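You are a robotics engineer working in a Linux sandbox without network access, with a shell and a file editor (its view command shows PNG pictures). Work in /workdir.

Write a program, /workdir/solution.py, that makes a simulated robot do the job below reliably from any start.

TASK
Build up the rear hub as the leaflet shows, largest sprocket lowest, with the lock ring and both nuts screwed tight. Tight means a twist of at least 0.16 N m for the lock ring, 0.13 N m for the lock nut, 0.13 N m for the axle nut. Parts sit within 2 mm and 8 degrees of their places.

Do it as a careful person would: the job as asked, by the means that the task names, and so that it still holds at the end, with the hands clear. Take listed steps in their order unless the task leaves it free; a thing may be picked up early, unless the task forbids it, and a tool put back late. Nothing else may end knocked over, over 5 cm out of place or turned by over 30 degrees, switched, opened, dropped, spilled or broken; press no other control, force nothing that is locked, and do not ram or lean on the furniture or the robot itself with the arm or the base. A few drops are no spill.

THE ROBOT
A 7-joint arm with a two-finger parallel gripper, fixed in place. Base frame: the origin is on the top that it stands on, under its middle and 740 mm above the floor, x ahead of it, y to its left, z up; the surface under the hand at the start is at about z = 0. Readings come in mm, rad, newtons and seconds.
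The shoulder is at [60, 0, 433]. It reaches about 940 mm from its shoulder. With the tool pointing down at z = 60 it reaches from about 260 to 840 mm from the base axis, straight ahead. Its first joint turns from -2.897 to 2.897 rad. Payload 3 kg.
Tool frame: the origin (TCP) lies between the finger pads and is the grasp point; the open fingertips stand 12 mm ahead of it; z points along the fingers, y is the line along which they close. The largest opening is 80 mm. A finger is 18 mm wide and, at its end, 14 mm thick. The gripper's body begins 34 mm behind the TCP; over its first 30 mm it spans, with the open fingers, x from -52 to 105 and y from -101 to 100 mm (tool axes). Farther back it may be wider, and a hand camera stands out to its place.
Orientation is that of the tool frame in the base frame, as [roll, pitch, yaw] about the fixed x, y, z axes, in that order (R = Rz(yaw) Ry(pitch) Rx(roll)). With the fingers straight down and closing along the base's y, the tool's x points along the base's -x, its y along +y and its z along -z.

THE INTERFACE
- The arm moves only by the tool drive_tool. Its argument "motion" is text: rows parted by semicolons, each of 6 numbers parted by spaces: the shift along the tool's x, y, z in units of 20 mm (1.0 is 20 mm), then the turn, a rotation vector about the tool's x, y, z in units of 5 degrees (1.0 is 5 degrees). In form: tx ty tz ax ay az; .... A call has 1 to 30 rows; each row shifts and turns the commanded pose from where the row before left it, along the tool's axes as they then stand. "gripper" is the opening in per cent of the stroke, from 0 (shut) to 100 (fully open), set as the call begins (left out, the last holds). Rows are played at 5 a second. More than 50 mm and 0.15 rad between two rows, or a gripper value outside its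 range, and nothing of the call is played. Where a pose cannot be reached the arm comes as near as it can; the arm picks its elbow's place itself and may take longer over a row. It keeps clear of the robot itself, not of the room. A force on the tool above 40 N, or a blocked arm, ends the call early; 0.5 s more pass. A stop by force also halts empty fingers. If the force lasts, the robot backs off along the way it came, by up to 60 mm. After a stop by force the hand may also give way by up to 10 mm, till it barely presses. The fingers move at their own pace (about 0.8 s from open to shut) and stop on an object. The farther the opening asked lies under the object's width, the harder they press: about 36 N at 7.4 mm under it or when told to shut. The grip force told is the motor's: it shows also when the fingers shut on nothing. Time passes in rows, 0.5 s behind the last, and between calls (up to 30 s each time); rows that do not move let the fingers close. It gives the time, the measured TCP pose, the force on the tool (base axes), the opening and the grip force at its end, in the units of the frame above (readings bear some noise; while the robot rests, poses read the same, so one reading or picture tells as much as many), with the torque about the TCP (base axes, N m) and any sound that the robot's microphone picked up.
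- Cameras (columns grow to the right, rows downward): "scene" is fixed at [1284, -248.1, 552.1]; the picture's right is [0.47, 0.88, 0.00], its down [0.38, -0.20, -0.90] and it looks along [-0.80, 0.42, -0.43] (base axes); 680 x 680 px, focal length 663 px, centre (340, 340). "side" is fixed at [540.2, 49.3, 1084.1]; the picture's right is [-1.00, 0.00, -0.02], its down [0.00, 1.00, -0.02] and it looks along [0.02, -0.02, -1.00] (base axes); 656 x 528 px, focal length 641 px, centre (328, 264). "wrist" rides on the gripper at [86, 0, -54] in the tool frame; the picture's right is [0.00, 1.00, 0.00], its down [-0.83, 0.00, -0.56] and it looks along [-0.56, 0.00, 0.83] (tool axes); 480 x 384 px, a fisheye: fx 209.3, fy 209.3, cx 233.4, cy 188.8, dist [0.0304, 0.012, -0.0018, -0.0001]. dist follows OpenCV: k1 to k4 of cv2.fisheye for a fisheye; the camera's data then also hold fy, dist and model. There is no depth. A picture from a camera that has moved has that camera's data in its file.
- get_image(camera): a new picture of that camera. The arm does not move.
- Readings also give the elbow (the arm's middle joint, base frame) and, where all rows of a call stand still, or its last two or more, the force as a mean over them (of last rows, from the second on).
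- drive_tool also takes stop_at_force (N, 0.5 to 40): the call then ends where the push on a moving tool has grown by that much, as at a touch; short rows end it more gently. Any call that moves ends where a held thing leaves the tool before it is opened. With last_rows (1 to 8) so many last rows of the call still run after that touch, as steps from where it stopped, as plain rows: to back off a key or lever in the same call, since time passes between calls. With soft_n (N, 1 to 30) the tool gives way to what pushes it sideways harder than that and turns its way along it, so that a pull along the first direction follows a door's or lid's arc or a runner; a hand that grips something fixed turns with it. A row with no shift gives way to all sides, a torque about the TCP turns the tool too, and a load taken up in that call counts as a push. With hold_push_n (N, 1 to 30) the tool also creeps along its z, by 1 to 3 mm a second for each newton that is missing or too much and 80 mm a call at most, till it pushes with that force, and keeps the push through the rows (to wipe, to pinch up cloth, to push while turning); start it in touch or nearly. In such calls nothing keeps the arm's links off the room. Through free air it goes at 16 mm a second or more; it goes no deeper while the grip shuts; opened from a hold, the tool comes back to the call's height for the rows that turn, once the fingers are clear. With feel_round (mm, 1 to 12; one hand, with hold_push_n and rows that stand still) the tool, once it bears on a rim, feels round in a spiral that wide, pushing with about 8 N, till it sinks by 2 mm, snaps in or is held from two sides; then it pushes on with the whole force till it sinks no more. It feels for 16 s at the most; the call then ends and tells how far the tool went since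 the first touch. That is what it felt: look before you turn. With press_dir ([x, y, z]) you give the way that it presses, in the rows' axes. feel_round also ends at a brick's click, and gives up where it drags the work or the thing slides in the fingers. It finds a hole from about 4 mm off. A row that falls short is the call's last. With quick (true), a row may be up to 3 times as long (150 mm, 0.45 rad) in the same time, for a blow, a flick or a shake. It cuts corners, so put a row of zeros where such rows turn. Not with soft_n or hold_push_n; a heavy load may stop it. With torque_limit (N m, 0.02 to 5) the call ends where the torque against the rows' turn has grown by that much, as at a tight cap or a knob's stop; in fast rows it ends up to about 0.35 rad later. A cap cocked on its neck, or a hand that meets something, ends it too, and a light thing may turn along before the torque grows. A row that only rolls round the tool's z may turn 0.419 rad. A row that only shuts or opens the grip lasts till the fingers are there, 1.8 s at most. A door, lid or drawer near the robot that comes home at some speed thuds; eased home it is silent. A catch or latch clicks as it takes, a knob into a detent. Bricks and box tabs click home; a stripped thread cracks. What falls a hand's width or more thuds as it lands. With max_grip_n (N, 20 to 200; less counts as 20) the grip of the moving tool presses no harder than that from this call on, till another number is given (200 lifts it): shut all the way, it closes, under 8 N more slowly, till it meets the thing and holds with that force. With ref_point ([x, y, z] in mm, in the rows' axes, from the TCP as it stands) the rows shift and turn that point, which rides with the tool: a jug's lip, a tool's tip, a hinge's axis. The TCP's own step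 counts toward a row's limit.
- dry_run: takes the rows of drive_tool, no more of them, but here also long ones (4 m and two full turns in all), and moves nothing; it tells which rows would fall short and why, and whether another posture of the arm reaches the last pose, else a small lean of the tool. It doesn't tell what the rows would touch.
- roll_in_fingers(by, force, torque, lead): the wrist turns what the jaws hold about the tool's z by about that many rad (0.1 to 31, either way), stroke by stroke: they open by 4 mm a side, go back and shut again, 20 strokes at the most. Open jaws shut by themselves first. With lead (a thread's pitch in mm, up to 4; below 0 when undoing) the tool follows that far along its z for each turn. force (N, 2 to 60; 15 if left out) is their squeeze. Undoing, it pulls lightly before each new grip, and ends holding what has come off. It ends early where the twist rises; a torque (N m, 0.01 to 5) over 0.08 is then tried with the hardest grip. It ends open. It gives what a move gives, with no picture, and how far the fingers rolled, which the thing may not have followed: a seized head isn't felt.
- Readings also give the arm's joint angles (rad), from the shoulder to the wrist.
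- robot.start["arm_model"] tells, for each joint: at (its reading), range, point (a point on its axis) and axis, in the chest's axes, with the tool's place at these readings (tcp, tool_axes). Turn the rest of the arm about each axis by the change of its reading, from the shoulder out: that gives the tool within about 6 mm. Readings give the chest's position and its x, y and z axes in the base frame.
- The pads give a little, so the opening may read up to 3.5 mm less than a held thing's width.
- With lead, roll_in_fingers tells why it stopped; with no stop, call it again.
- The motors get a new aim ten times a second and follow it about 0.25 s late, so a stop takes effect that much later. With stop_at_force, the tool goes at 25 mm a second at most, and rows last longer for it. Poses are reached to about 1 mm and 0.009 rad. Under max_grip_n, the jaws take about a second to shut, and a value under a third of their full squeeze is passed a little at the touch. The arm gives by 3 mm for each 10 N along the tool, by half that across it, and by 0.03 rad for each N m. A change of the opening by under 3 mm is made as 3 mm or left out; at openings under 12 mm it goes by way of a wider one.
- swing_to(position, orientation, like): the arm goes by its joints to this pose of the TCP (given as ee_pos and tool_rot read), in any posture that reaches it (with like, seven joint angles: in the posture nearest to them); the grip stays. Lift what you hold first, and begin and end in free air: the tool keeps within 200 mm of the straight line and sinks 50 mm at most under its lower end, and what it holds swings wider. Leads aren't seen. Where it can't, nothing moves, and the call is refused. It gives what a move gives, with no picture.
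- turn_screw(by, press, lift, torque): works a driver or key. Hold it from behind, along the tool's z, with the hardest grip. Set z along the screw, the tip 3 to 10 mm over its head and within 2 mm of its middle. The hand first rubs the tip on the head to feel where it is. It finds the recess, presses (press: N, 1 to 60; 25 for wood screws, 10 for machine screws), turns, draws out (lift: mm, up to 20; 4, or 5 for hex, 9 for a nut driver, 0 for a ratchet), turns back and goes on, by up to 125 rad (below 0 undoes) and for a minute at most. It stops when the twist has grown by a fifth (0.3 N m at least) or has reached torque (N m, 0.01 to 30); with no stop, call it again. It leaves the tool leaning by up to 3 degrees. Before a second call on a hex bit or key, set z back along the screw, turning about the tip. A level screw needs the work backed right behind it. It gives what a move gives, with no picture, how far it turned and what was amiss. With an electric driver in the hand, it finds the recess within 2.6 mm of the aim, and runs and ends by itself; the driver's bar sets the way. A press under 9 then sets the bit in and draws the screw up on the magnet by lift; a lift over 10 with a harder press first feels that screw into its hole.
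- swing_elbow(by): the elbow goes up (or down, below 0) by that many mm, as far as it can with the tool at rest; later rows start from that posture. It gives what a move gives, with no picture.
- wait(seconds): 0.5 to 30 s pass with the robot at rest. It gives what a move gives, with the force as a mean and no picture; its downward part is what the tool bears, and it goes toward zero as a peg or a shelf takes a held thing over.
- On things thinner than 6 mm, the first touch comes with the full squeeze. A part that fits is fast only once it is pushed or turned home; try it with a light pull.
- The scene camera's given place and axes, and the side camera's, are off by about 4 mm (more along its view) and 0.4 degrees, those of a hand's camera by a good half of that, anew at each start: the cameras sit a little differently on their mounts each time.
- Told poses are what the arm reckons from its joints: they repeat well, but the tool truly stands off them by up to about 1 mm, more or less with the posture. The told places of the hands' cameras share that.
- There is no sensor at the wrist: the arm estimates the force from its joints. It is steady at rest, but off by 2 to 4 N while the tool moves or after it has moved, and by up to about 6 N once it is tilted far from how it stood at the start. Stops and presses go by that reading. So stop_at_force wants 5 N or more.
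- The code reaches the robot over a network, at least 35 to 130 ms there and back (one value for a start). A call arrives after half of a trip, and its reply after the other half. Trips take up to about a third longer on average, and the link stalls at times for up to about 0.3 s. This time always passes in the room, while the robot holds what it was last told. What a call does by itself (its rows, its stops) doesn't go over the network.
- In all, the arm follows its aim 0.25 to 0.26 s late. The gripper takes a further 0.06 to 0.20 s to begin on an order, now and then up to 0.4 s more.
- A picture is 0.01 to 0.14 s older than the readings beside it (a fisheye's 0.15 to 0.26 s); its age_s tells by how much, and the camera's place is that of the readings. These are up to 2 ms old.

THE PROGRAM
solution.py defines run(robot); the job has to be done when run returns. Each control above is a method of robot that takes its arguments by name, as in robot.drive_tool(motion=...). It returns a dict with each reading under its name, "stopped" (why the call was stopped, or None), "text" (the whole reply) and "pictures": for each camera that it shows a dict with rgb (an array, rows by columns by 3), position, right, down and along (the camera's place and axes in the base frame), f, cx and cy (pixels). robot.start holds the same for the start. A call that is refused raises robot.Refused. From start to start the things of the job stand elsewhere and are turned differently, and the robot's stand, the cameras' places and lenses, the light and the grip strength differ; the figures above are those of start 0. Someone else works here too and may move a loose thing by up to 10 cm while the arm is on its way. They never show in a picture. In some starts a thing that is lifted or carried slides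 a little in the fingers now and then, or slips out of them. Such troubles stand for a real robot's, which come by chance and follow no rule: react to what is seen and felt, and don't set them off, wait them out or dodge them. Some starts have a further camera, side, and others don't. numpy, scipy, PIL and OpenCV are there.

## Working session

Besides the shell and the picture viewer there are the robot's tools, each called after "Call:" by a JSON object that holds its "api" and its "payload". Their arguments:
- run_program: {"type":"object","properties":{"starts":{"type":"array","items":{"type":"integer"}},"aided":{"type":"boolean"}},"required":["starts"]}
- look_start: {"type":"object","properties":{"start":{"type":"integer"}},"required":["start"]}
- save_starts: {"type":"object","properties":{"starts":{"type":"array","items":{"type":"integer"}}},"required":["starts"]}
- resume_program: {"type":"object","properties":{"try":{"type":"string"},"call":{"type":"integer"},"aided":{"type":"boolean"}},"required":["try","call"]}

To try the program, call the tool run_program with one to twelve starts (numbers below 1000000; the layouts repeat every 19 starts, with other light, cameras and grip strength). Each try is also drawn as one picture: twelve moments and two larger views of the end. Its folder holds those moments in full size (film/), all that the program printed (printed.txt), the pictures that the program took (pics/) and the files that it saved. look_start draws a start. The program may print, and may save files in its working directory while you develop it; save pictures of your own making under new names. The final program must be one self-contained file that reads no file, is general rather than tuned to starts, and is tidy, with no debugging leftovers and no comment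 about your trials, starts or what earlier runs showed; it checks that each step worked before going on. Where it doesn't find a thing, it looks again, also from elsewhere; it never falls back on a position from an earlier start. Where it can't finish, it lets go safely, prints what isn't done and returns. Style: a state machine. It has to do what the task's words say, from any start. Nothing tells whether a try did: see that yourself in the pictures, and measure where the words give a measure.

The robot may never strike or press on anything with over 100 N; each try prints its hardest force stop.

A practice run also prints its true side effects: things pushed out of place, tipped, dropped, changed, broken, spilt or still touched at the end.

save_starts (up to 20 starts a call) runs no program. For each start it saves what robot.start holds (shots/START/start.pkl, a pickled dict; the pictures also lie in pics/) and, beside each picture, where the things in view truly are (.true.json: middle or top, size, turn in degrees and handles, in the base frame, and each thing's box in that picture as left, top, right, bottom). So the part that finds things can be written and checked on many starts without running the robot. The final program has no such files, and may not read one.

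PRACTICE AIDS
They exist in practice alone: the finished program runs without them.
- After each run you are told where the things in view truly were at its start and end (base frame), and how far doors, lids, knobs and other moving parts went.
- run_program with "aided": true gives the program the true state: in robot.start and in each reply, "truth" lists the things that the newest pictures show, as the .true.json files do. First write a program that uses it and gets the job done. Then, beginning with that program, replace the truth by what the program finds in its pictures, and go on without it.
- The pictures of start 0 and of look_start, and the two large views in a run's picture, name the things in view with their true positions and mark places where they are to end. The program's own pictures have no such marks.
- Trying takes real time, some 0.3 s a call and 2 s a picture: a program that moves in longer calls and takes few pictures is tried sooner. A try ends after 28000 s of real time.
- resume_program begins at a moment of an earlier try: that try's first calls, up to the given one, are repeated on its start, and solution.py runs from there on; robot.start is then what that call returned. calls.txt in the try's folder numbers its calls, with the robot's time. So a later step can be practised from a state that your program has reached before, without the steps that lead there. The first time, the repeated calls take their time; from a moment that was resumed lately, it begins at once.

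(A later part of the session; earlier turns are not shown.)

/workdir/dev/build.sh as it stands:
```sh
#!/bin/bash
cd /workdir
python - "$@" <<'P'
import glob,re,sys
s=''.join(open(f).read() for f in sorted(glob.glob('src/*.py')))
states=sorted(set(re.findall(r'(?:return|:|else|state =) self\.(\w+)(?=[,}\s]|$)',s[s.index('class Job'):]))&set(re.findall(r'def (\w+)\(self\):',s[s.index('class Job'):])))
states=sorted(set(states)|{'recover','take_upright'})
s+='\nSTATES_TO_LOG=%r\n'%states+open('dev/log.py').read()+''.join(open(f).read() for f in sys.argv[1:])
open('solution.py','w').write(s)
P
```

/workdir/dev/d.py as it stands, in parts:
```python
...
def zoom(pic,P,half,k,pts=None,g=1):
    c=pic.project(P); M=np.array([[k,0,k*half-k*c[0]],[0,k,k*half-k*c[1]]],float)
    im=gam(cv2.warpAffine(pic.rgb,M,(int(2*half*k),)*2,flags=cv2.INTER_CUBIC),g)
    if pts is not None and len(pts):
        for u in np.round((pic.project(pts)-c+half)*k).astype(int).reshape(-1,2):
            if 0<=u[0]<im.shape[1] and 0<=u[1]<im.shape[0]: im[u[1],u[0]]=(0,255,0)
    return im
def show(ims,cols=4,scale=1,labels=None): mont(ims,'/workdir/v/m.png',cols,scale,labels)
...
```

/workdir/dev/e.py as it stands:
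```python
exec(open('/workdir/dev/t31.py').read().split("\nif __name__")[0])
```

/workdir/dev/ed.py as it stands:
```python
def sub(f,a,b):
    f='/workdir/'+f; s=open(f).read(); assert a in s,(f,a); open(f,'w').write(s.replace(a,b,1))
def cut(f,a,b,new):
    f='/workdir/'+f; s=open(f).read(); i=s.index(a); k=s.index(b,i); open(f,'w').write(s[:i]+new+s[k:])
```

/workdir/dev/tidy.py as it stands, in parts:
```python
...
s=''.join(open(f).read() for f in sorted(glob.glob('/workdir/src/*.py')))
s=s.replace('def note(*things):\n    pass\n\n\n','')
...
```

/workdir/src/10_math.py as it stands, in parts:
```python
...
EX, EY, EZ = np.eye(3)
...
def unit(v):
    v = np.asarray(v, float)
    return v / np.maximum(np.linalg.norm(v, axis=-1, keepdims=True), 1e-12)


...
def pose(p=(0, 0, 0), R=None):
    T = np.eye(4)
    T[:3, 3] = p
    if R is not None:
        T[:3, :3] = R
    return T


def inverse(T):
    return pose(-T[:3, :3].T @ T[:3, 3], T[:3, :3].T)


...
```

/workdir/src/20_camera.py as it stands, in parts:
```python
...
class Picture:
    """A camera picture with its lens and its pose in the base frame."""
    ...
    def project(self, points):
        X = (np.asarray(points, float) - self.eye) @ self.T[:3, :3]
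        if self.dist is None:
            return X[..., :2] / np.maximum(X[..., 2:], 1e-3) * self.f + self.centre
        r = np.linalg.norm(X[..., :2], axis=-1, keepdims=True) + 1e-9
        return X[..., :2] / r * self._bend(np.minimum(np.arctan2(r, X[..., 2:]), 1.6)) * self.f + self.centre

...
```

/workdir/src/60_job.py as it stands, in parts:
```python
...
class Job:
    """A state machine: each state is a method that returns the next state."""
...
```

Call:
{"api": "run_program", "payload": {"starts": [142,143,144,145,146,147,148,149,150,151]}}

```text
start 142: the program ran to its end; ended at 1521 s after 688 calls; force stops 0; side effects: none; picture: runs/035_start142/film.png
truly, at the start (base frame, mm): spoke guard middle [345.0, 170.0, 71.0], turned 0.0 degrees; twenty-eight tooth sprocket middle [315.0, 120.0, 67.0], turned 0.0 degrees; sprocket spacer middle [630.0, 153.0, 27.0], turned 0.0 degrees; twenty-four tooth sprocket middle [380.0, 73.0, 59.0], turned 0.0 degrees; sprocket spacer middle [705.0, 153.0, 27.0], turned 0.0 degrees; twenty-one tooth sprocket middle [295.0, 33.0, 53.0], turned 0.0 degrees; sprocket spacer middle [780.0, 153.0, 27.0], turned 0.0 degrees; eighteen tooth sprocket middle [390.0, -3.0, 47.0], turned 0.0 degrees; sprocket spacer middle [630.0, 78.0, 27.0], turned 0.0 degrees; sixteen tooth sprocket middle [295.0, -35.0, 43.0], turned 0.0 degrees; sprocket spacer middle [705.0, 78.0, 27.0], turned 0.0 degrees; fourteen tooth sprocket middle [390.0, -70.0, 39.0], turned 0.0 degrees; sprocket spacer middle [780.0, 78.0, 27.0], turned 0.0 degrees; twelve tooth sprocket middle [305.0, -85.0, 35.0], turned 0.0 degrees; dust seal middle [550.0, -112.0, 10.0], turned -27.0 degrees; axle sleeve middle [798.0, -103.0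, 15.0], turned 88.0 degrees
truly, at the end (base frame, mm): spoke guard middle [520.0, 74.0, 128.0], turned 39.0 degrees; twenty-eight tooth sprocket middle [520.0, 74.0, 130.0], turned 39.0 degrees; sprocket spacer middle [520.0, 75.0, 132.0], turned 0.0 degrees; twenty-four tooth sprocket middle [520.0, 74.0, 135.0], turned 79.0 degrees; sprocket spacer middle [520.0, 74.0, 137.0], turned -1.0 degrees; twenty-one tooth sprocket middle [520.0, 75.0, 140.0], turned 79.0 degrees; sprocket spacer middle [520.0, 75.0, 142.0], turned 0.0 degrees; eighteen tooth sprocket middle [520.0, 75.0, 145.0], turned 39.0 degrees; sprocket spacer middle [520.0, 75.0, 147.0], turned -1.0 degrees; sixteen tooth sprocket middle [520.0, 74.0, 149.0], turned -1.0 degrees; sprocket spacer middle [520.0, 74.0, 152.0], turned -1.0 degrees; fourteen tooth sprocket middle [520.0, 75.0, 154.0], turned 39.0 degrees; sprocket spacer middle [520.0, 75.0, 157.0], turned -2.0 degrees; twelve tooth sprocket middle [520.0, 75.0, 159.0], turned 39.0 degrees; dust seal middle [520.0, 75.0, 173.0], turned 105.0 degrees; axle sleeve middle [520.0, 74.0, 182.0], turned -9.0 degrees
The hub is built up. Twists felt: lock ring 0.30 N m, lock nut 0.27 N m, axle nut 0.27 N m.

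start 143: the program ran to its end; ended at 1470 s after 674 calls; force stops 0; side effects: none; picture: runs/035_start143/film.png
truly, at the start (base frame, mm): spoke guard middle [654.0, 343.0, 71.0], turned -135.0 degrees; twenty-eight tooth sprocket middle [640.0, 399.0, 67.0], turned -135.0 degrees; sprocket spacer middle [441.0, 153.0, 27.0], turned -135.0 degrees; twenty-four tooth sprocket middle [561.0, 387.0, 59.0], turned -135.0 degrees; sprocket spacer middle [388.0, 100.0, 27.0], turned -135.0 degrees; twenty-one tooth sprocket middle [593.0, 475.0, 53.0], turned -135.0 degrees; sprocket spacer middle [334.0, 47.0, 27.0], turned -135.0 degrees; eighteen tooth sprocket middle [500.0, 433.0, 47.0], turned -135.0 degrees; sprocket spacer middle [388.0, 206.0, 27.0], turned -135.0 degrees; sixteen tooth sprocket middle [545.0, 523.0, 43.0], turned -135.0 degrees; sprocket spacer middle [334.0, 153.0, 27.0], turned -135.0 degrees; fourteen tooth sprocket middle [453.0, 481.0, 39.0], turned -135.0 degrees; sprocket spacer middle [281.0, 100.0, 27.0], turned -135.0 degrees; twelve tooth sprocket middle [502.0, 551.0, 35.0], turned -135.0 degrees; dust seal middle [302.0, 211.0, 13.0], turned -54.0 degrees; axle sleeve middle [267.0, 310.0, 15.0], turned -134.0 degrees
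truly, at the end (base frame, mm): spoke guard middle [463.0, 286.0, 128.0], turned 24.0 degrees; twenty-eight tooth sprocket middle [463.0, 286.0, 130.0], turned 24.0 degrees; sprocket spacer middle [463.0, 286.0, 132.0], turned -137.0 degrees; twenty-four tooth sprocket middle [463.0, 286.0, 135.0], turned 24.0 degrees; sprocket spacer middle [463.0, 286.0, 137.0], turned -137.0 degrees; twenty-one tooth sprocket middle [463.0, 286.0, 140.0], turned 24.0 degrees; sprocket spacer middle [464.0, 286.0, 142.0], turned -137.0 degrees; eighteen tooth sprocket middle [463.0, 286.0, 145.0], turned -96.0 degrees; sprocket spacer middle [464.0, 286.0, 147.0], turned -136.0 degrees; sixteen tooth sprocket middle [463.0, 286.0, 150.0], turned -96.0 degrees; sprocket spacer middle [464.0, 286.0, 152.0], turned -137.0 degrees; fourteen tooth sprocket middle [463.0, 286.0, 154.0], turned -96.0 degrees; sprocket spacer middle [463.0, 286.0, 157.0], turned -136.0 degrees; twelve tooth sprocket middle [463.0, 286.0, 159.0], turned -96.0 degrees; dust seal middle [463.0, 286.0, 173.0], turned -129.0 degrees; axle sleeve middle [463.0, 286.0, 182.0], turned -29.0 degrees
The hub is built up. Twists felt: lock ring 0.30 N m, lock nut 0.27 N m, axle nut 0.27 N m.

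start 144: the program ran to its end; ended at 1525 s after 689 calls; force stops 0; side effects: none; picture: runs/035_start144/film.png
truly, at the start (base frame, mm): spoke guard middle [654.0, 343.0, 71.0], turned -135.0 degrees; twenty-eight tooth sprocket middle [640.0, 399.0, 67.0], turned -135.0 degrees; sprocket spacer middle [441.0, 153.0, 27.0], turned -135.0 degrees; twenty-four tooth sprocket middle [561.0, 387.0, 59.0], turned -135.0 degrees; sprocket spacer middle [388.0, 100.0, 27.0], turned -135.0 degrees; twenty-one tooth sprocket middle [593.0, 475.0, 53.0], turned -135.0 degrees; sprocket spacer middle [334.0, 47.0, 27.0], turned -135.0 degrees; eighteen tooth sprocket middle [500.0, 433.0, 47.0], turned -135.0 degrees; sprocket spacer middle [388.0, 206.0, 27.0], turned -135.0 degrees; sixteen tooth sprocket middle [545.0, 523.0, 43.0], turned -135.0 degrees; sprocket spacer middle [334.0, 153.0, 27.0], turned -135.0 degrees; fourteen tooth sprocket middle [453.0, 481.0, 39.0], turned -135.0 degrees; sprocket spacer middle [281.0, 100.0, 27.0], turned -135.0 degrees; twelve tooth sprocket middle [502.0, 551.0, 35.0], turned -135.0 degrees; dust seal middle [329.0, 233.0, 13.0], turned -48.0 degrees; axle sleeve middle [388.0, 399.0, 15.0], turned -125.0 degrees
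truly, at the end (base frame, mm): spoke guard middle [463.0, 286.0, 128.0], turned 25.0 degrees; twenty-eight tooth sprocket middle [463.0, 286.0, 130.0], turned 25.0 degrees; sprocket spacer middle [463.0, 286.0, 132.0], turned -136.0 degrees; twenty-four tooth sprocket middle [463.0, 286.0, 135.0], turned 24.0 degrees; sprocket spacer middle [463.0, 286.0, 137.0], turned -136.0 degrees; twenty-one tooth sprocket middle [463.0, 286.0, 140.0], turned 24.0 degrees; sprocket spacer middle [463.0, 286.0, 142.0], turned -137.0 degrees; eighteen tooth sprocket middle [463.0, 286.0, 145.0], turned -96.0 degrees; sprocket spacer middle [463.0, 286.0, 147.0], turned -135.0 degrees; sixteen tooth sprocket middle [463.0, 286.0, 149.0], turned -96.0 degrees; sprocket spacer middle [463.0, 286.0, 152.0], turned -136.0 degrees; fourteen tooth sprocket middle [463.0, 286.0, 154.0], turned -96.0 degrees; sprocket spacer middle [463.0, 286.0, 157.0], turned -136.0 degrees; twelve tooth sprocket middle [463.0, 286.0, 159.0], turned -96.0 degrees; dust seal middle [463.0, 286.0, 173.0], turned -152.0 degrees; axle sleeve middle [464.0, 286.0, 182.0], turned -49.0 degrees
The hub is built up. Twists felt: lock ring 0.30 N m, lock nut 0.27 N m, axle nut 0.27 N m.

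start 145: the program ran to its end; ended at 2024 s after 1227 calls; force stops 0; side effects: none; picture: runs/035_start145/film.png
truly, at the start (base frame, mm): spoke guard middle [705.0, -120.0, 71.0], turned -180.0 degrees; twenty-eight tooth sprocket middle [735.0, -70.0, 67.0], turned -180.0 degrees; sprocket spacer middle [420.0, -103.0, 27.0], turned -180.0 degrees; twenty-four tooth sprocket middle [670.0, -23.0, 59.0], turned -180.0 degrees; sprocket spacer middle [345.0, -103.0, 27.0], turned -180.0 degrees; twenty-one tooth sprocket middle [755.0, 17.0, 53.0], turned -180.0 degrees; sprocket spacer middle [270.0, -103.0, 27.0], turned -180.0 degrees; eighteen tooth sprocket middle [660.0, 53.0, 47.0], turned -180.0 degrees; sprocket spacer middle [420.0, -28.0, 27.0], turned -180.0 degrees; sixteen tooth sprocket middle [755.0, 85.0, 43.0], turned 180.0 degrees; sprocket spacer middle [345.0, -28.0, 27.0], turned -180.0 degrees; fourteen tooth sprocket middle [660.0, 120.0, 39.0], turned -180.0 degrees; sprocket spacer middle [270.0, -28.0, 27.0], turned -180.0 degrees; twelve tooth sprocket middle [745.0, 135.0, 35.0], turned -180.0 degrees; dust seal middle [441.0, 70.0, 13.0], turned 169.0 degrees; axle sleeve middle [191.0, 113.0, 6.0], turned 63.0 degrees
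truly, at the end (base frame, mm): spoke guard middle [496.0, -2.0, 128.0], turned 73.0 degrees; twenty-eight tooth sprocket middle [496.0, -2.0, 130.0], turned 12.0 degrees; sprocket spacer middle [496.0, -2.0, 132.0], turned -149.0 degrees; twenty-four tooth sprocket middle [496.0, -2.0, 135.0], turned -107.0 degrees; sprocket spacer middle [496.0, -2.0, 137.0], turned -147.0 degrees; twenty-one tooth sprocket middle [496.0, -2.0, 140.0], turned -107.0 degrees; sprocket spacer middle [496.0, -2.0, 142.0], turned -147.0 degrees; eighteen tooth sprocket middle [496.0, -2.0, 145.0], turned -107.0 degrees; sprocket spacer middle [497.0, -2.0, 147.0], turned -147.0 degrees; sixteen tooth sprocket middle [497.0, -2.0, 150.0], turned -107.0 degrees; sprocket spacer middle [497.0, -2.0, 152.0], turned -147.0 degrees; fourteen tooth sprocket middle [497.0, -2.0, 154.0], turned -107.0 degrees; sprocket spacer middle [496.0, -2.0, 157.0], turned 174.0 degrees; twelve tooth sprocket middle [497.0, -7.0, 160.0], turned -82.0 degrees; dust seal middle [441.0, 71.0, 13.0], turned 169.0 degrees; axle sleeve middle [191.0, 113.0, 6.0], turned 63.0 degrees
Setback with the spacer 3: the spacer 3 does not go home.
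Setback with the 18 tooth sprocket: the 18 tooth sprocket does not go home.
Setback with the 14 tooth sprocket: the fingers have missed the 14 tooth sprocket.
Setback with the 12 tooth sprocket: the 12 tooth sprocket does not go on.
Setback with the 12 tooth sprocket: the 12 tooth sprocket does not go on.
Setback with the 12 tooth sprocket: the 12 tooth sprocket does not go on.
Setback with the 12 tooth sprocket: the 12 tooth sprocket does not go on.
Setback with the 12 tooth sprocket: the 12 tooth sprocket does not go on.
Setback with the 12 tooth sprocket: out of reach.
Setback with the 12 tooth sprocket: the 12 tooth sprocket does not go on.
Setback with the 12 tooth sprocket: the 12 tooth sprocket does not go on.
Setback with the 12 tooth sprocket: the hub is not where it was.
Setback with the 12 tooth sprocket: the hub is not where it was.
Setback with the 12 tooth sprocket: the hub is not where it was.
Not fitted: 12 tooth sprocket, lock ring, dust seal, axle sleeve, lock nut, washer, axle nut.

start 146: the program ran to its end; ended at 1701 s after 797 calls; force stops 1, the hardest at 40 N; side effects: none; picture: runs/035_start146/film.png
truly, at the start (base frame, mm): spoke guard middle [343.0, -654.0, 71.0], turned 135.0 degrees; twenty-eight tooth sprocket middle [399.0, -640.0, 67.0], turned 135.0 degrees; sprocket spacer middle [153.0, -441.0, 27.0], turned 135.0 degrees; twenty-four tooth sprocket middle [387.0, -561.0, 59.0], turned 135.0 degrees; sprocket spacer middle [100.0, -387.0, 27.0], turned 135.0 degrees; twenty-one tooth sprocket middle [475.0, -593.0, 53.0], turned 135.0 degrees; sprocket spacer middle [47.0, -334.0, 27.0], turned 135.0 degrees; eighteen tooth sprocket middle [433.0, -500.0, 47.0], turned 135.0 degrees; sprocket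 spacer middle [206.0, -387.0, 27.0], turned 135.0 degrees; sixteen tooth sprocket middle [523.0, -544.0, 43.0], turned 135.0 degrees; sprocket spacer middle [153.0, -334.0, 27.0], turned 135.0 degrees; fourteen tooth sprocket middle [481.0, -453.0, 39.0], turned 135.0 degrees; sprocket spacer middle [100.0, -281.0, 27.0], turned 135.0 degrees; twelve tooth sprocket middle [552.0, -502.0, 35.0], turned 135.0 degrees; dust seal middle [393.0, -321.0, 13.0], turned 82.0 degrees; axle sleeve middle [374.0, -275.0, 8.0], turned 133.0 degrees
truly, at the end (base frame, mm): spoke guard middle [286.0, -463.0, 128.0], turned -65.0 degrees; twenty-eight tooth sprocket middle [286.0, -463.0, 130.0], turned -66.0 degrees; sprocket spacer middle [286.0, -463.0, 132.0], turned 134.0 degrees; twenty-four tooth sprocket middle [286.0, -463.0, 135.0], turned -66.0 degrees; sprocket spacer middle [286.0, -463.0, 137.0], turned 134.0 degrees; twenty-one tooth sprocket middle [286.0, -463.0, 140.0], turned 135.0 degrees; sprocket spacer middle [286.0, -463.0, 142.0], turned 134.0 degrees; eighteen tooth sprocket middle [286.0, -463.0, 145.0], turned 134.0 degrees; sprocket spacer middle [286.0, -463.0, 147.0], turned 135.0 degrees; sixteen tooth sprocket middle [286.0, -463.0, 149.0], turned 134.0 degrees; sprocket spacer middle [286.0, -463.0, 152.0], turned 135.0 degrees; fourteen tooth sprocket middle [286.0, -463.0, 154.0], turned 135.0 degrees; sprocket spacer middle [286.0, -463.0, 157.0], turned 135.0 degrees; twelve tooth sprocket middle [286.0, -463.0, 159.0], turned 134.0 degrees; dust seal middle [286.0, -463.0, 173.0], turned -176.0 degrees; axle sleeve middle [286.0, -463.0, 182.0], turned 63.0 degrees
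Setback with the 21 tooth sprocket: the 21 tooth sprocket does not go on.
Setback with the 18 tooth sprocket: the arm was stopped: stopped in row 4: the held thing left the tool.
The hub is built up. Twists felt: lock ring 0.30 N m, lock nut 0.18 N m, axle nut 0.27 N m.

start 147: the program ran to its end; ended at 1572 s after 715 calls; force stops 0; side effects: none; picture: runs/035_start147/film.png
truly, at the start (base frame, mm): spoke guard middle [345.0, 170.0, 71.0], turned 0.0 degrees; twenty-eight tooth sprocket middle [315.0, 120.0, 67.0], turned 0.0 degrees; sprocket spacer middle [630.0, 153.0, 27.0], turned 0.0 degrees; twenty-four tooth sprocket middle [380.0, 73.0, 59.0], turned 0.0 degrees; sprocket spacer middle [705.0, 153.0, 27.0], turned 0.0 degrees; twenty-one tooth sprocket middle [295.0, 33.0, 53.0], turned 0.0 degrees; sprocket spacer middle [780.0, 153.0, 27.0], turned 0.0 degrees; eighteen tooth sprocket middle [390.0, -3.0, 47.0], turned 0.0 degrees; sprocket spacer middle [630.0, 78.0, 27.0], turned 0.0 degrees; sixteen tooth sprocket middle [295.0, -35.0, 43.0], turned 0.0 degrees; sprocket spacer middle [705.0, 78.0, 27.0], turned 0.0 degrees; fourteen tooth sprocket middle [390.0, -70.0, 39.0], turned 0.0 degrees; sprocket spacer middle [780.0, 78.0, 27.0], turned 0.0 degrees; twelve tooth sprocket middle [305.0, -85.0, 35.0], turned 0.0 degrees; dust seal middle [705.0, 0.0, 13.0], turned 0.0 degrees; axle sleeve middle [733.0, 40.0, 15.0], turned -22.0 degrees
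truly, at the end (base frame, mm): spoke guard middle [520.0, 75.0, 128.0], turned 40.0 degrees; twenty-eight tooth sprocket middle [520.0, 75.0, 130.0], turned 39.0 degrees; sprocket spacer middle [520.0, 75.0, 132.0], turned 0.0 degrees; twenty-four tooth sprocket middle [520.0, 75.0, 135.0], turned 80.0 degrees; sprocket spacer middle [520.0, 75.0, 137.0], turned 0.0 degrees; twenty-one tooth sprocket middle [520.0, 75.0, 140.0], turned 80.0 degrees; sprocket spacer middle [520.0, 75.0, 142.0], turned 0.0 degrees; eighteen tooth sprocket middle [520.0, 75.0, 145.0], turned 39.0 degrees; sprocket spacer middle [520.0, 75.0, 147.0], turned 0.0 degrees; sixteen tooth sprocket middle [520.0, 75.0, 150.0], turned -1.0 degrees; sprocket spacer middle [520.0, 75.0, 152.0], turned -1.0 degrees; fourteen tooth sprocket middle [520.0, 75.0, 154.0], turned 39.0 degrees; sprocket spacer middle [520.0, 75.0, 157.0], turned -1.0 degrees; twelve tooth sprocket middle [520.0, 75.0, 159.0], turned 39.0 degrees; dust seal middle [520.0, 75.0, 173.0], turned -92.0 degrees; axle sleeve middle [520.0, 75.0, 182.0], turned -115.0 degrees
The hub is built up. Twists felt: lock ring 0.30 N m, lock nut 0.18 N m, axle nut 0.27 N m.

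start 148: the program ran to its end; ended at 1622 s after 764 calls; force stops 0; side effects: none; picture: runs/035_start148/film.png
truly, at the start (base frame, mm): spoke guard middle [345.0, 170.0, 71.0], turned 0.0 degrees; twenty-eight tooth sprocket middle [315.0, 120.0, 67.0], turned 0.0 degrees; sprocket spacer middle [630.0, 153.0, 27.0], turned 0.0 degrees; twenty-four tooth sprocket middle [380.0, 73.0, 59.0], turned 0.0 degrees; sprocket spacer middle [705.0, 153.0, 27.0], turned 0.0 degrees; twenty-one tooth sprocket middle [295.0, 33.0, 53.0], turned 0.0 degrees; sprocket spacer middle [780.0, 153.0, 27.0], turned 0.0 degrees; eighteen tooth sprocket middle [390.0, -3.0, 47.0], turned 0.0 degrees; sprocket spacer middle [630.0, 78.0, 27.0], turned 0.0 degrees; sixteen tooth sprocket middle [295.0, -35.0, 43.0], turned 0.0 degrees; sprocket spacer middle [705.0, 78.0, 27.0], turned 0.0 degrees; fourteen tooth sprocket middle [390.0, -70.0, 39.0], turned 0.0 degrees; sprocket spacer middle [780.0, 78.0, 27.0], turned 0.0 degrees; twelve tooth sprocket middle [305.0, -85.0, 35.0], turned 0.0 degrees; dust seal middle [863.0, 189.0, 4.0], turned 3.0 degrees; axle sleeve middle [697.0, 48.0, 15.0], turned -121.0 degrees
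truly, at the end (base frame, mm): spoke guard middle [520.0, 74.0, 128.0], turned 40.0 degrees; twenty-eight tooth sprocket middle [520.0, 74.0, 130.0], turned 40.0 degrees; sprocket spacer middle [520.0, 74.0, 132.0], turned -1.0 degrees; twenty-four tooth sprocket middle [520.0, 74.0, 135.0], turned 81.0 degrees; sprocket spacer middle [520.0, 74.0, 137.0], turned 3.0 degrees; twenty-one tooth sprocket middle [520.0, 74.0, 140.0], turned 80.0 degrees; sprocket spacer middle [520.0, 75.0, 142.0], turned 3.0 degrees; eighteen tooth sprocket middle [520.0, 74.0, 145.0], turned 39.0 degrees; sprocket spacer middle [520.0, 74.0, 147.0], turned -1.0 degrees; sixteen tooth sprocket middle [520.0, 75.0, 150.0], turned -1.0 degrees; sprocket spacer middle [520.0, 74.0, 152.0], turned -1.0 degrees; fourteen tooth sprocket middle [520.0, 74.0, 154.0], turned 39.0 degrees; sprocket spacer middle [520.0, 74.0, 157.0], turned 11.0 degrees; twelve tooth sprocket middle [520.0, 74.0, 159.0], turned 39.0 degrees; dust seal middle [520.0, 75.0, 173.0], turned -88.0 degrees; axle sleeve middle [520.0, 75.0, 182.0], turned 147.0 degrees
The hub is built up. Twists felt: lock ring 0.30 N m, lock nut 0.27 N m, axle nut 0.27 N m.

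start 149: the program ran to its end; ended at 1531 s after 686 calls; force stops 0; side effects: none; picture: runs/035_start149/film.png
truly, at the start (base frame, mm): spoke guard middle [343.0, -654.0, 71.0], turned 135.0 degrees; twenty-eight tooth sprocket middle [400.0, -640.0, 67.0], turned 135.0 degrees; sprocket spacer middle [154.0, -440.0, 27.0], turned 135.0 degrees; twenty-four tooth sprocket middle [387.0, -561.0, 59.0], turned 135.0 degrees; sprocket spacer middle [101.0, -387.0, 27.0], turned 135.0 degrees; twenty-one tooth sprocket middle [475.0, -592.0, 53.0], turned 135.0 degrees; sprocket spacer middle [48.0, -334.0, 27.0], turned 135.0 degrees; eighteen tooth sprocket middle [434.0, -500.0, 47.0], turned 135.0 degrees; sprocket spacer middle [207.0, -387.0, 27.0], turned 135.0 degrees; sixteen tooth sprocket middle [523.0, -544.0, 43.0], turned 135.0 degrees; sprocket spacer middle [154.0, -334.0, 27.0], turned 135.0 degrees; fourteen tooth sprocket middle [481.0, -452.0, 39.0], turned 135.0 degrees; sprocket spacer middle [101.0, -281.0, 27.0], turned 135.0 degrees; twelve tooth sprocket middle [552.0, -502.0, 35.0], turned 135.0 degrees; dust seal middle [416.0, -330.0, 10.0], turned 146.0 degrees; axle sleeve middle [45.0, -237.0, 6.0], turned -46.0 degrees
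truly, at the end (base frame, mm): spoke guard middle [286.0, -463.0, 128.0], turned -67.0 degrees; twenty-eight tooth sprocket middle [287.0, -463.0, 130.0], turned -67.0 degrees; sprocket spacer middle [286.0, -463.0, 132.0], turned 133.0 degrees; twenty-four tooth sprocket middle [287.0, -463.0, 135.0], turned -66.0 degrees; sprocket spacer middle [286.0, -463.0, 137.0], turned 133.0 degrees; twenty-one tooth sprocket middle [287.0, -463.0, 140.0], turned -66.0 degrees; sprocket spacer middle [287.0, -463.0, 142.0], turned 133.0 degrees; eighteen tooth sprocket middle [287.0, -463.0, 145.0], turned 173.0 degrees; sprocket spacer middle [287.0, -463.0, 147.0], turned 134.0 degrees; sixteen tooth sprocket middle [287.0, -463.0, 149.0], turned 133.0 degrees; sprocket spacer middle [287.0, -463.0, 152.0], turned 133.0 degrees; fourteen tooth sprocket middle [287.0, -463.0, 154.0], turned 173.0 degrees; sprocket spacer middle [287.0, -463.0, 157.0], turned 133.0 degrees; twelve tooth sprocket middle [287.0, -463.0, 159.0], turned 174.0 degrees; dust seal middle [286.0, -463.0, 173.0], turned -97.0 degrees; axle sleeve middle [286.0, -463.0, 182.0], turned -155.0 degrees
The hub is built up. Twists felt: lock ring 0.30 N m, lock nut 0.27 N m, axle nut 0.27 N m.

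start 150: the program ran to its end; ended at 1610 s after 721 calls; force stops 0; side effects: none; picture: runs/035_start150/film.png
truly, at the start (base frame, mm): spoke guard middle [30.0, 345.0, 71.0], turned 90.0 degrees; twenty-eight tooth sprocket middle [80.0, 315.0, 67.0], turned 90.0 degrees; sprocket spacer middle [47.0, 630.0, 27.0], turned 90.0 degrees; twenty-four tooth sprocket middle [127.0, 380.0, 59.0], turned 90.0 degrees; sprocket spacer middle [47.0, 705.0, 27.0], turned 90.0 degrees; twenty-one tooth sprocket middle [167.0, 295.0, 53.0], turned 90.0 degrees; sprocket spacer middle [47.0, 780.0, 27.0], turned 90.0 degrees; eighteen tooth sprocket middle [203.0, 390.0, 47.0], turned 90.0 degrees; sprocket spacer middle [122.0, 630.0, 27.0], turned 90.0 degrees; sixteen tooth sprocket middle [235.0, 295.0, 43.0], turned 90.0 degrees; sprocket spacer middle [122.0, 705.0, 27.0], turned 90.0 degrees; fourteen tooth sprocket middle [270.0, 390.0, 39.0], turned 90.0 degrees; sprocket spacer middle [122.0, 780.0, 27.0], turned 90.0 degrees; twelve tooth sprocket middle [285.0, 305.0, 35.0], turned 90.0 degrees; dust seal middle [200.0, 705.0, 13.0], turned 90.0 degrees; axle sleeve middle [269.0, 556.0, 15.0], turned -170.0 degrees
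truly, at the end (base frame, mm): spoke guard middle [125.0, 520.0, 128.0], turned 130.0 degrees; twenty-eight tooth sprocket middle [125.0, 520.0, 130.0], turned 130.0 degrees; sprocket spacer middle [125.0, 520.0, 132.0], turned 90.0 degrees; twenty-four tooth sprocket middle [126.0, 520.0, 135.0], turned -110.0 degrees; sprocket spacer middle [125.0, 520.0, 137.0], turned 92.0 degrees; twenty-one tooth sprocket middle [125.0, 520.0, 140.0], turned 171.0 degrees; sprocket spacer middle [125.0, 520.0, 142.0], turned 89.0 degrees; eighteen tooth sprocket middle [125.0, 520.0, 145.0], turned -111.0 degrees; sprocket spacer middle [125.0, 520.0, 147.0], turned 89.0 degrees; sixteen tooth sprocket middle [125.0, 520.0, 150.0], turned 89.0 degrees; sprocket spacer middle [126.0, 520.0, 152.0], turned 90.0 degrees; fourteen tooth sprocket middle [126.0, 520.0, 154.0], turned 50.0 degrees; sprocket spacer middle [126.0, 520.0, 157.0], turned 90.0 degrees; twelve tooth sprocket middle [125.0, 520.0, 159.0], turned -110.0 degrees; dust seal middle [126.0, 520.0, 173.0], turned 0.0 degrees; axle sleeve middle [126.0, 519.0, 182.0], turned 91.0 degrees
The hub is built up. Twists felt: lock ring 0.30 N m, lock nut 0.27 N m, axle nut 0.27 N m.

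start 151: the program ran to its end; ended at 1613 s after 721 calls; force stops 0; side effects: none; picture: runs/035_start151/film.png
truly, at the start (base frame, mm): spoke guard middle [345.0, 170.0, 71.0], turned 0.0 degrees; twenty-eight tooth sprocket middle [315.0, 120.0, 67.0], turned 0.0 degrees; sprocket spacer middle [630.0, 153.0, 27.0], turned 0.0 degrees; twenty-four tooth sprocket middle [380.0, 73.0, 59.0], turned 0.0 degrees; sprocket spacer middle [705.0, 153.0, 27.0], turned 0.0 degrees; twenty-one tooth sprocket middle [295.0, 33.0, 53.0], turned 0.0 degrees; sprocket spacer middle [780.0, 153.0, 27.0], turned 0.0 degrees; eighteen tooth sprocket middle [390.0, -3.0, 47.0], turned 0.0 degrees; sprocket spacer middle [630.0, 78.0, 27.0], turned 0.0 degrees; sixteen tooth sprocket middle [295.0, -35.0, 43.0], turned 0.0 degrees; sprocket spacer middle [705.0, 78.0, 27.0], turned 0.0 degrees; fourteen tooth sprocket middle [390.0, -70.0, 39.0], turned 0.0 degrees; sprocket spacer middle [780.0, 78.0, 27.0], turned 0.0 degrees; twelve tooth sprocket middle [305.0, -85.0, 35.0], turned 0.0 degrees; dust seal middle [524.0, -91.0, 13.0], turned -106.0 degrees; axle sleeve middle [809.0, 114.0, 15.0], turned -22.0 degrees
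truly, at the end (base frame, mm): spoke guard middle [520.0, 75.0, 128.0], turned 40.0 degrees; twenty-eight tooth sprocket middle [520.0, 75.0, 130.0], turned 39.0 degrees; sprocket spacer middle [520.0, 75.0, 132.0], turned 0.0 degrees; twenty-four tooth sprocket middle [520.0, 75.0, 135.0], turned 79.0 degrees; sprocket spacer middle [520.0, 75.0, 137.0], turned 0.0 degrees; twenty-one tooth sprocket middle [520.0, 75.0, 140.0], turned 80.0 degrees; sprocket spacer middle [520.0, 75.0, 142.0], turned 1.0 degrees; eighteen tooth sprocket middle [520.0, 75.0, 145.0], turned 40.0 degrees; sprocket spacer middle [520.0, 75.0, 147.0], turned 1.0 degrees; sixteen tooth sprocket middle [520.0, 75.0, 149.0], turned 0.0 degrees; sprocket spacer middle [520.0, 75.0, 152.0], turned 7.0 degrees; fourteen tooth sprocket middle [520.0, 75.0, 154.0], turned 40.0 degrees; sprocket spacer middle [520.0, 75.0, 157.0], turned 0.0 degrees; twelve tooth sprocket middle [520.0, 75.0, 159.0], turned 40.0 degrees; dust seal middle [520.0, 75.0, 173.0], turned 165.0 degrees; axle sleeve middle [520.0, 75.0, 182.0], turned 69.0 degrees
Setback with the 21 tooth sprocket: the arm was stopped: stopped in row 4: the held thing left the tool.
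Setback with the 16 tooth sprocket: the arm was stopped: stopped in row 4: the held thing left the tool.
The hub is built up. Twists felt: lock ring 0.30 N m, lock nut 0.27 N m, axle nut 0.27 N m.
```

```bash
cd /workdir && cp solution.py dev/solution_035.py; ls runs/035_start142 runs/035_start142/film; ls runs/035_start142/pics | tail -4; cat runs/035_start142/pics/$(ls runs/035_start142/pics | grep json | tail -1) | head -c 700; echo; cat runs/035_start145/printed.txt | head -30
```

```text
runs/035_start142:
calls.txt
film
film.png
pics
printed.txt
solution.py

runs/035_start142/film:
00_0s.png
01_44s.png
02_81s.png
03_132s.png
04_206s.png
05_321s.png
06_449s.png
07_619s.png
08_782s.png
09_1015s.png
10_1197s.png
11_1521s.png
733_wrist.json
733_wrist.png
748_wrist.json
748_wrist.png
{"position": [449.1, 27.1, 285.0], "right": [-0.5706, 0.8213, 0.0008], "down": [0.6801, 0.4719, 0.5611], "along": [0.4604, 0.3207, -0.8278], "f": 209.3, "cx": 233.4, "cy": 188.8, "fy": 209.3, "dist": [0.0304, 0.012, -0.0018, -0.0001], "model": "fisheye", "age_s": 0.222}
Setback with the spacer 3: the spacer 3 does not go home.
Setback with the 18 tooth sprocket: the 18 tooth sprocket does not go home.
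Setback with the 14 tooth sprocket: the fingers have missed the 14 tooth sprocket.
Setback with the 12 tooth sprocket: the 12 tooth sprocket does not go on.
Setback with the 12 tooth sprocket: the 12 tooth sprocket does not go on.
Setback with the 12 tooth sprocket: the 12 tooth sprocket does not go on.
Setback with the 12 tooth sprocket: the 12 tooth sprocket does not go on.
Setback with the 12 tooth sprocket: the 12 tooth sprocket does not go on.
Setback with the 12 tooth sprocket: out of reach.
Setback with the 12 tooth sprocket: the 12 tooth sprocket does not go on.
Setback with the 12 tooth sprocket: the 12 tooth sprocket does not go on.
Setback with the 12 tooth sprocket: the hub is not where it was.
Setback with the 12 tooth sprocket: the hub is not where it was.
Setback with the 12 tooth sprocket: the hub is not where it was.
Not fitted: 12 tooth sprocket, lock ring, dust seal, axle sleeve, lock nut, washer, axle nut.
```

View /workdir/runs/035_start145/film.png

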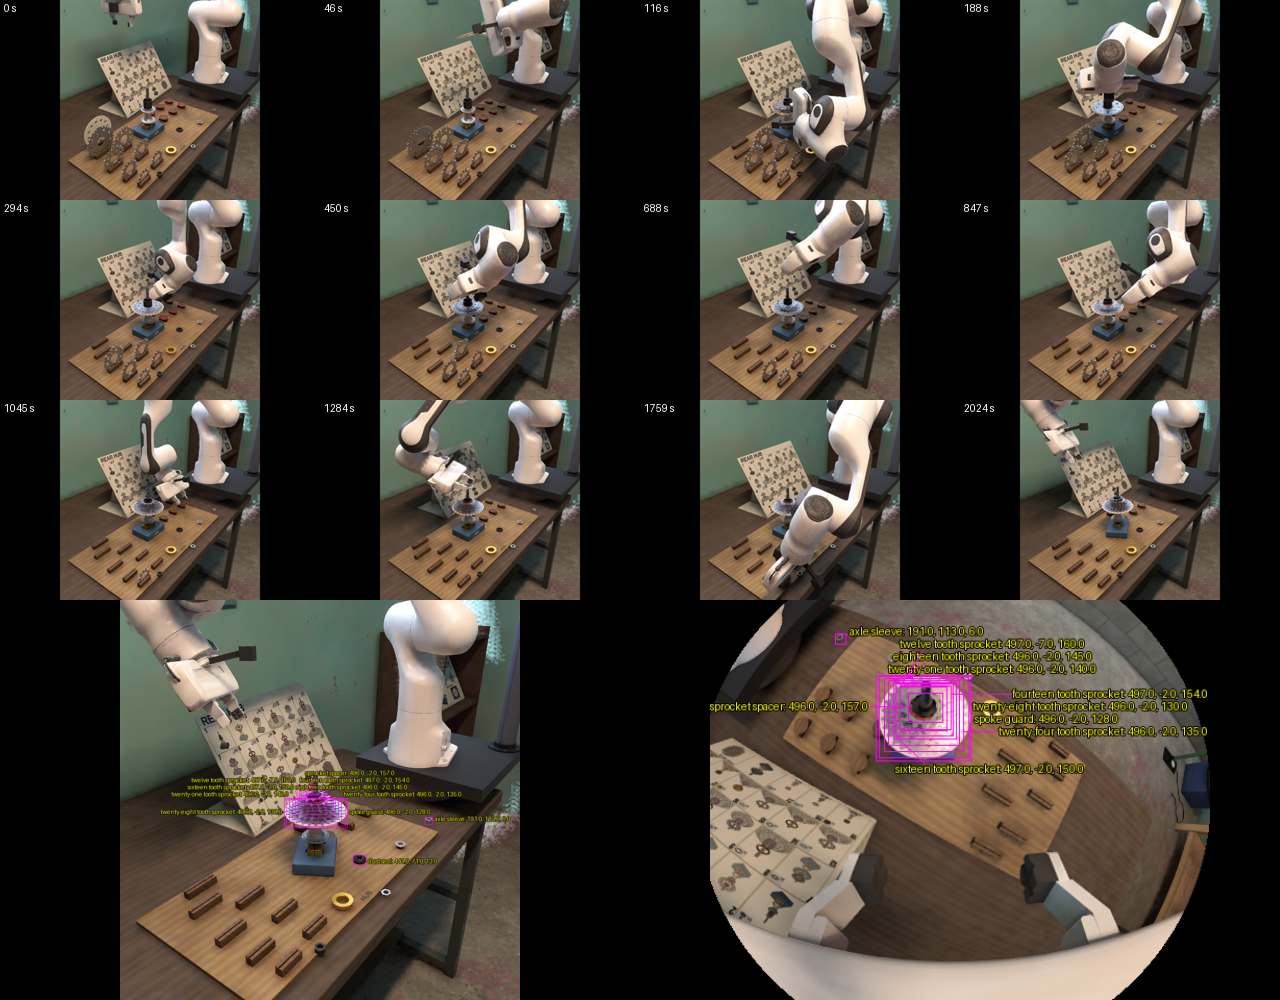

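```bash
cd /workdir && cat > dev/ends.py <<'E'
exec(open('/workdir/dev/e.py').read())
import json
run=sys.argv[1]; ims=[]; labels=[]
def load(f):
    d=json.load(open(f)); d['rgb']=cv2.imread(f[:-4]+'png')[...,::-1]; return Picture(d)
for r in sorted(glob.glob(f'/workdir/runs/{run}_start*')):
    if len(sys.argv)>2 and r.split('start')[1] not in sys.argv[2:]: continue
    if 'is built up' not in open(r+'/printed.txt').read(): continue
    f=sorted(glob.glob(r+'/pics/*_wrist.json'),key=lambda f:int(os.path.basename(f).split('_')[0]))[-1]
    p=load(f); T=p.T@inverse(pose((86,0,-54),np.column_stack([[0,1,0],unit([-.826,0,-.563]),unit([-.563,0,.826])])))
    c=T[:3,3].copy(); c[2]=183
    im=zoom(p,c,42,4.5,None,.75); u=p.project(c+10*EZ)-p.project(c); a=np.degrees(np.arctan2(u[0],-u[1]))
    M=cv2.getRotationMatrix2D((im.shape[1]/2,im.shape[0]/2),a,1); ims.append(cv2.warpAffine(im,M,im.shape[1::-1])); labels.append(r.split('start')[1])
show(ims,5 if len(ims)>9 else 3,1,labels)
E
python dev/ends.py 035
```

```text
(no output)
```

View /workdir/v/m.png

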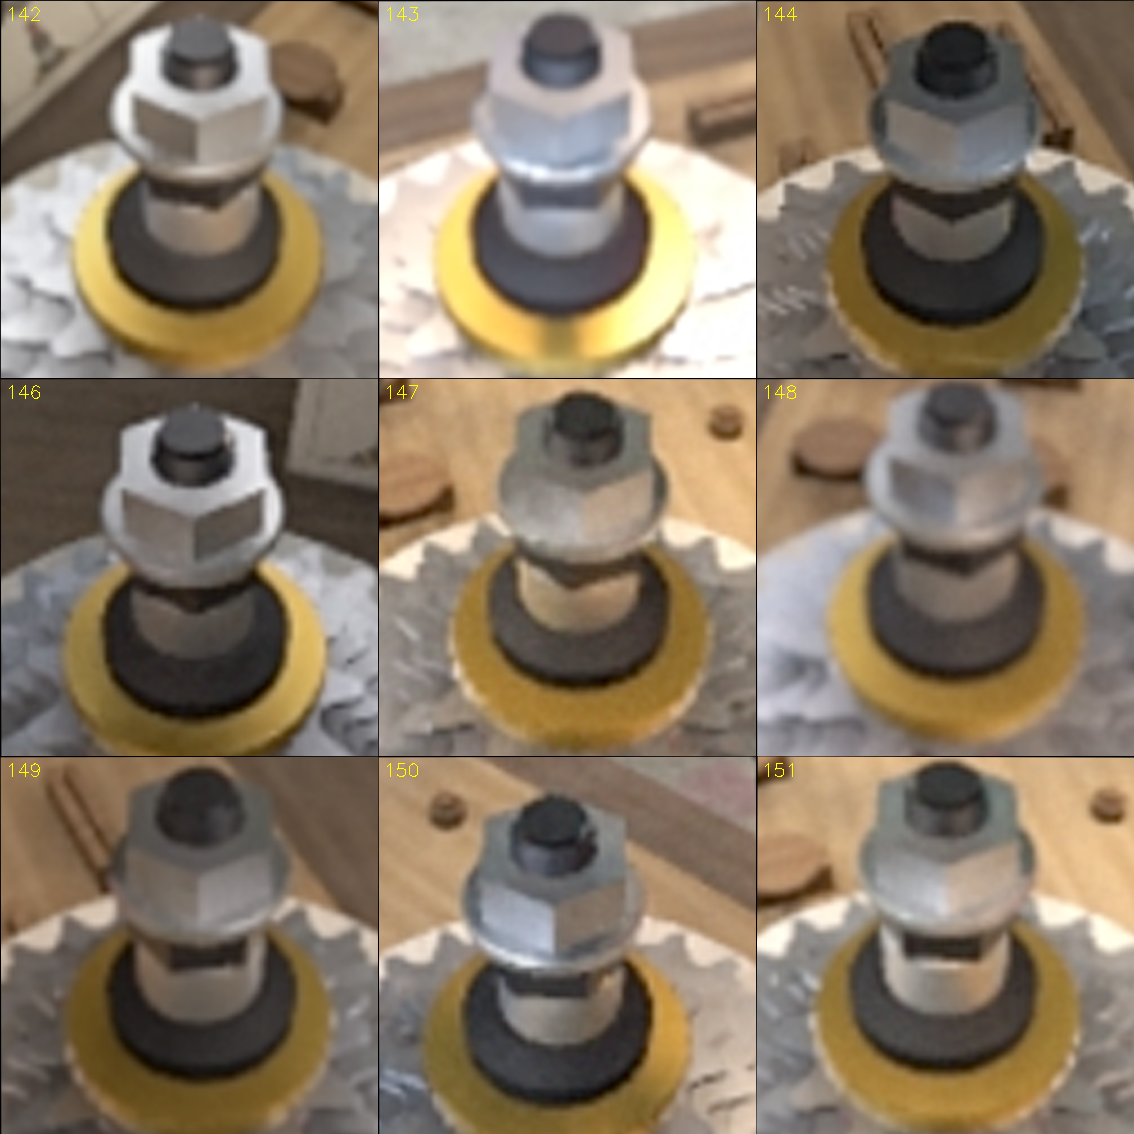

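```bash
cd /workdir && cp -r src dev/src_035 && cat > dev/x12.py <<'E'

_np=Job.next_part
def _short(s):
    return None if len(s.stack)>=_UPTO else _np(s)
_UPTO=9
Job.next_part=_short
E
dev/build.sh dev/x12.py
```

```text
(no output)
```

Call:
{"api": "run_program", "payload": {"starts": [145], "aided": true}}

```text
start 145: the program ran to its end; ended at 1090 s after 619 calls; force stops 0; side effects: none; picture: runs/036_start145/film.png
truly, at the start (base frame, mm): spoke guard middle [705.0, -120.0, 71.0], turned -180.0 degrees; twenty-eight tooth sprocket middle [735.0, -70.0, 67.0], turned -180.0 degrees; sprocket spacer middle [420.0, -103.0, 27.0], turned -180.0 degrees; twenty-four tooth sprocket middle [670.0, -23.0, 59.0], turned -180.0 degrees; sprocket spacer middle [345.0, -103.0, 27.0], turned -180.0 degrees; twenty-one tooth sprocket middle [755.0, 17.0, 53.0], turned -180.0 degrees; sprocket spacer middle [270.0, -103.0, 27.0], turned -180.0 degrees; eighteen tooth sprocket middle [660.0, 53.0, 47.0], turned -180.0 degrees; sprocket spacer middle [420.0, -28.0, 27.0], turned -180.0 degrees; sixteen tooth sprocket middle [755.0, 85.0, 43.0], turned 180.0 degrees; sprocket spacer middle [345.0, -28.0, 27.0], turned -180.0 degrees; fourteen tooth sprocket middle [660.0, 120.0, 39.0], turned -180.0 degrees; sprocket spacer middle [270.0, -28.0, 27.0], turned -180.0 degrees; twelve tooth sprocket middle [745.0, 135.0, 35.0], turned -180.0 degrees; dust seal middle [441.0, 70.0, 13.0], turned 169.0 degrees; axle sleeve middle [191.0, 113.0, 6.0], turned 63.0 degrees
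truly, at the end (base frame, mm): spoke guard middle [529.0, -24.0, 128.0], turned 39.0 degrees; twenty-eight tooth sprocket middle [529.0, -24.0, 130.0], turned -21.0 degrees; sprocket spacer middle [529.0, -24.0, 132.0], turned 177.0 degrees; twenty-four tooth sprocket middle [529.0, -24.0, 135.0], turned -20.0 degrees; sprocket spacer middle [699.0, -158.0, 7.0], turned -174.0 degrees; twenty-one tooth sprocket middle [755.0, 17.0, 53.0], turned 180.0 degrees; sprocket spacer middle [270.0, -103.0, 27.0], turned 180.0 degrees; eighteen tooth sprocket middle [660.0, 53.0, 47.0], turned 180.0 degrees; sprocket spacer middle [420.0, -28.0, 27.0], turned 180.0 degrees; sixteen tooth sprocket middle [755.0, 85.0, 43.0], turned 180.0 degrees; sprocket spacer middle [345.0, -28.0, 27.0], turned 180.0 degrees; fourteen tooth sprocket middle [660.0, 120.0, 39.0], turned 180.0 degrees; sprocket spacer middle [270.0, -28.0, 27.0], turned 180.0 degrees; twelve tooth sprocket middle [745.0, 135.0, 35.0], turned 180.0 degrees; dust seal middle [441.0, 70.0, 13.0], turned 169.0 degrees; axle sleeve middle [191.0, 113.0, 6.0], turned 63.0 degrees
Setback with the 24 tooth sprocket: the 24 tooth sprocket is not where it was.
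Setback with the 24 tooth sprocket: the 24 tooth sprocket is not where it was.
Setback with the 24 tooth sprocket: the 24 tooth sprocket is not where it was.
Setback with the spacer 2: the spacer 2 does not go on.
Setback with the spacer 2: out of reach.
Setback with the spacer 2: the spacer 2 does not go on.
Setback with the spacer 2: out of reach.
Setback with the spacer 2: the spacer 2 is nowhere to be seen.
Setback with the spacer 2: the spacer 2 is nowhere to be seen.
Setback with the spacer 2: the spacer 2 is nowhere to be seen.
Setback with the spacer 2: the spacer 2 is nowhere to be seen.
Setback with the spacer 2: the spacer 2 is nowhere to be seen.
Setback with the spacer 2: the spacer 2 is nowhere to be seen.
Setback with the spacer 2: the spacer 2 is nowhere to be seen.
Not fitted: spacer 2, 21 tooth sprocket, spacer 3, 18 tooth sprocket, spacer 4, 16 tooth sprocket, spacer 5, 14 tooth sprocket, spacer 6, 12 tooth sprocket, lock ring, dust seal, axle sleeve, lock nut, washer, axle nut.
stack 4 real 1176
```

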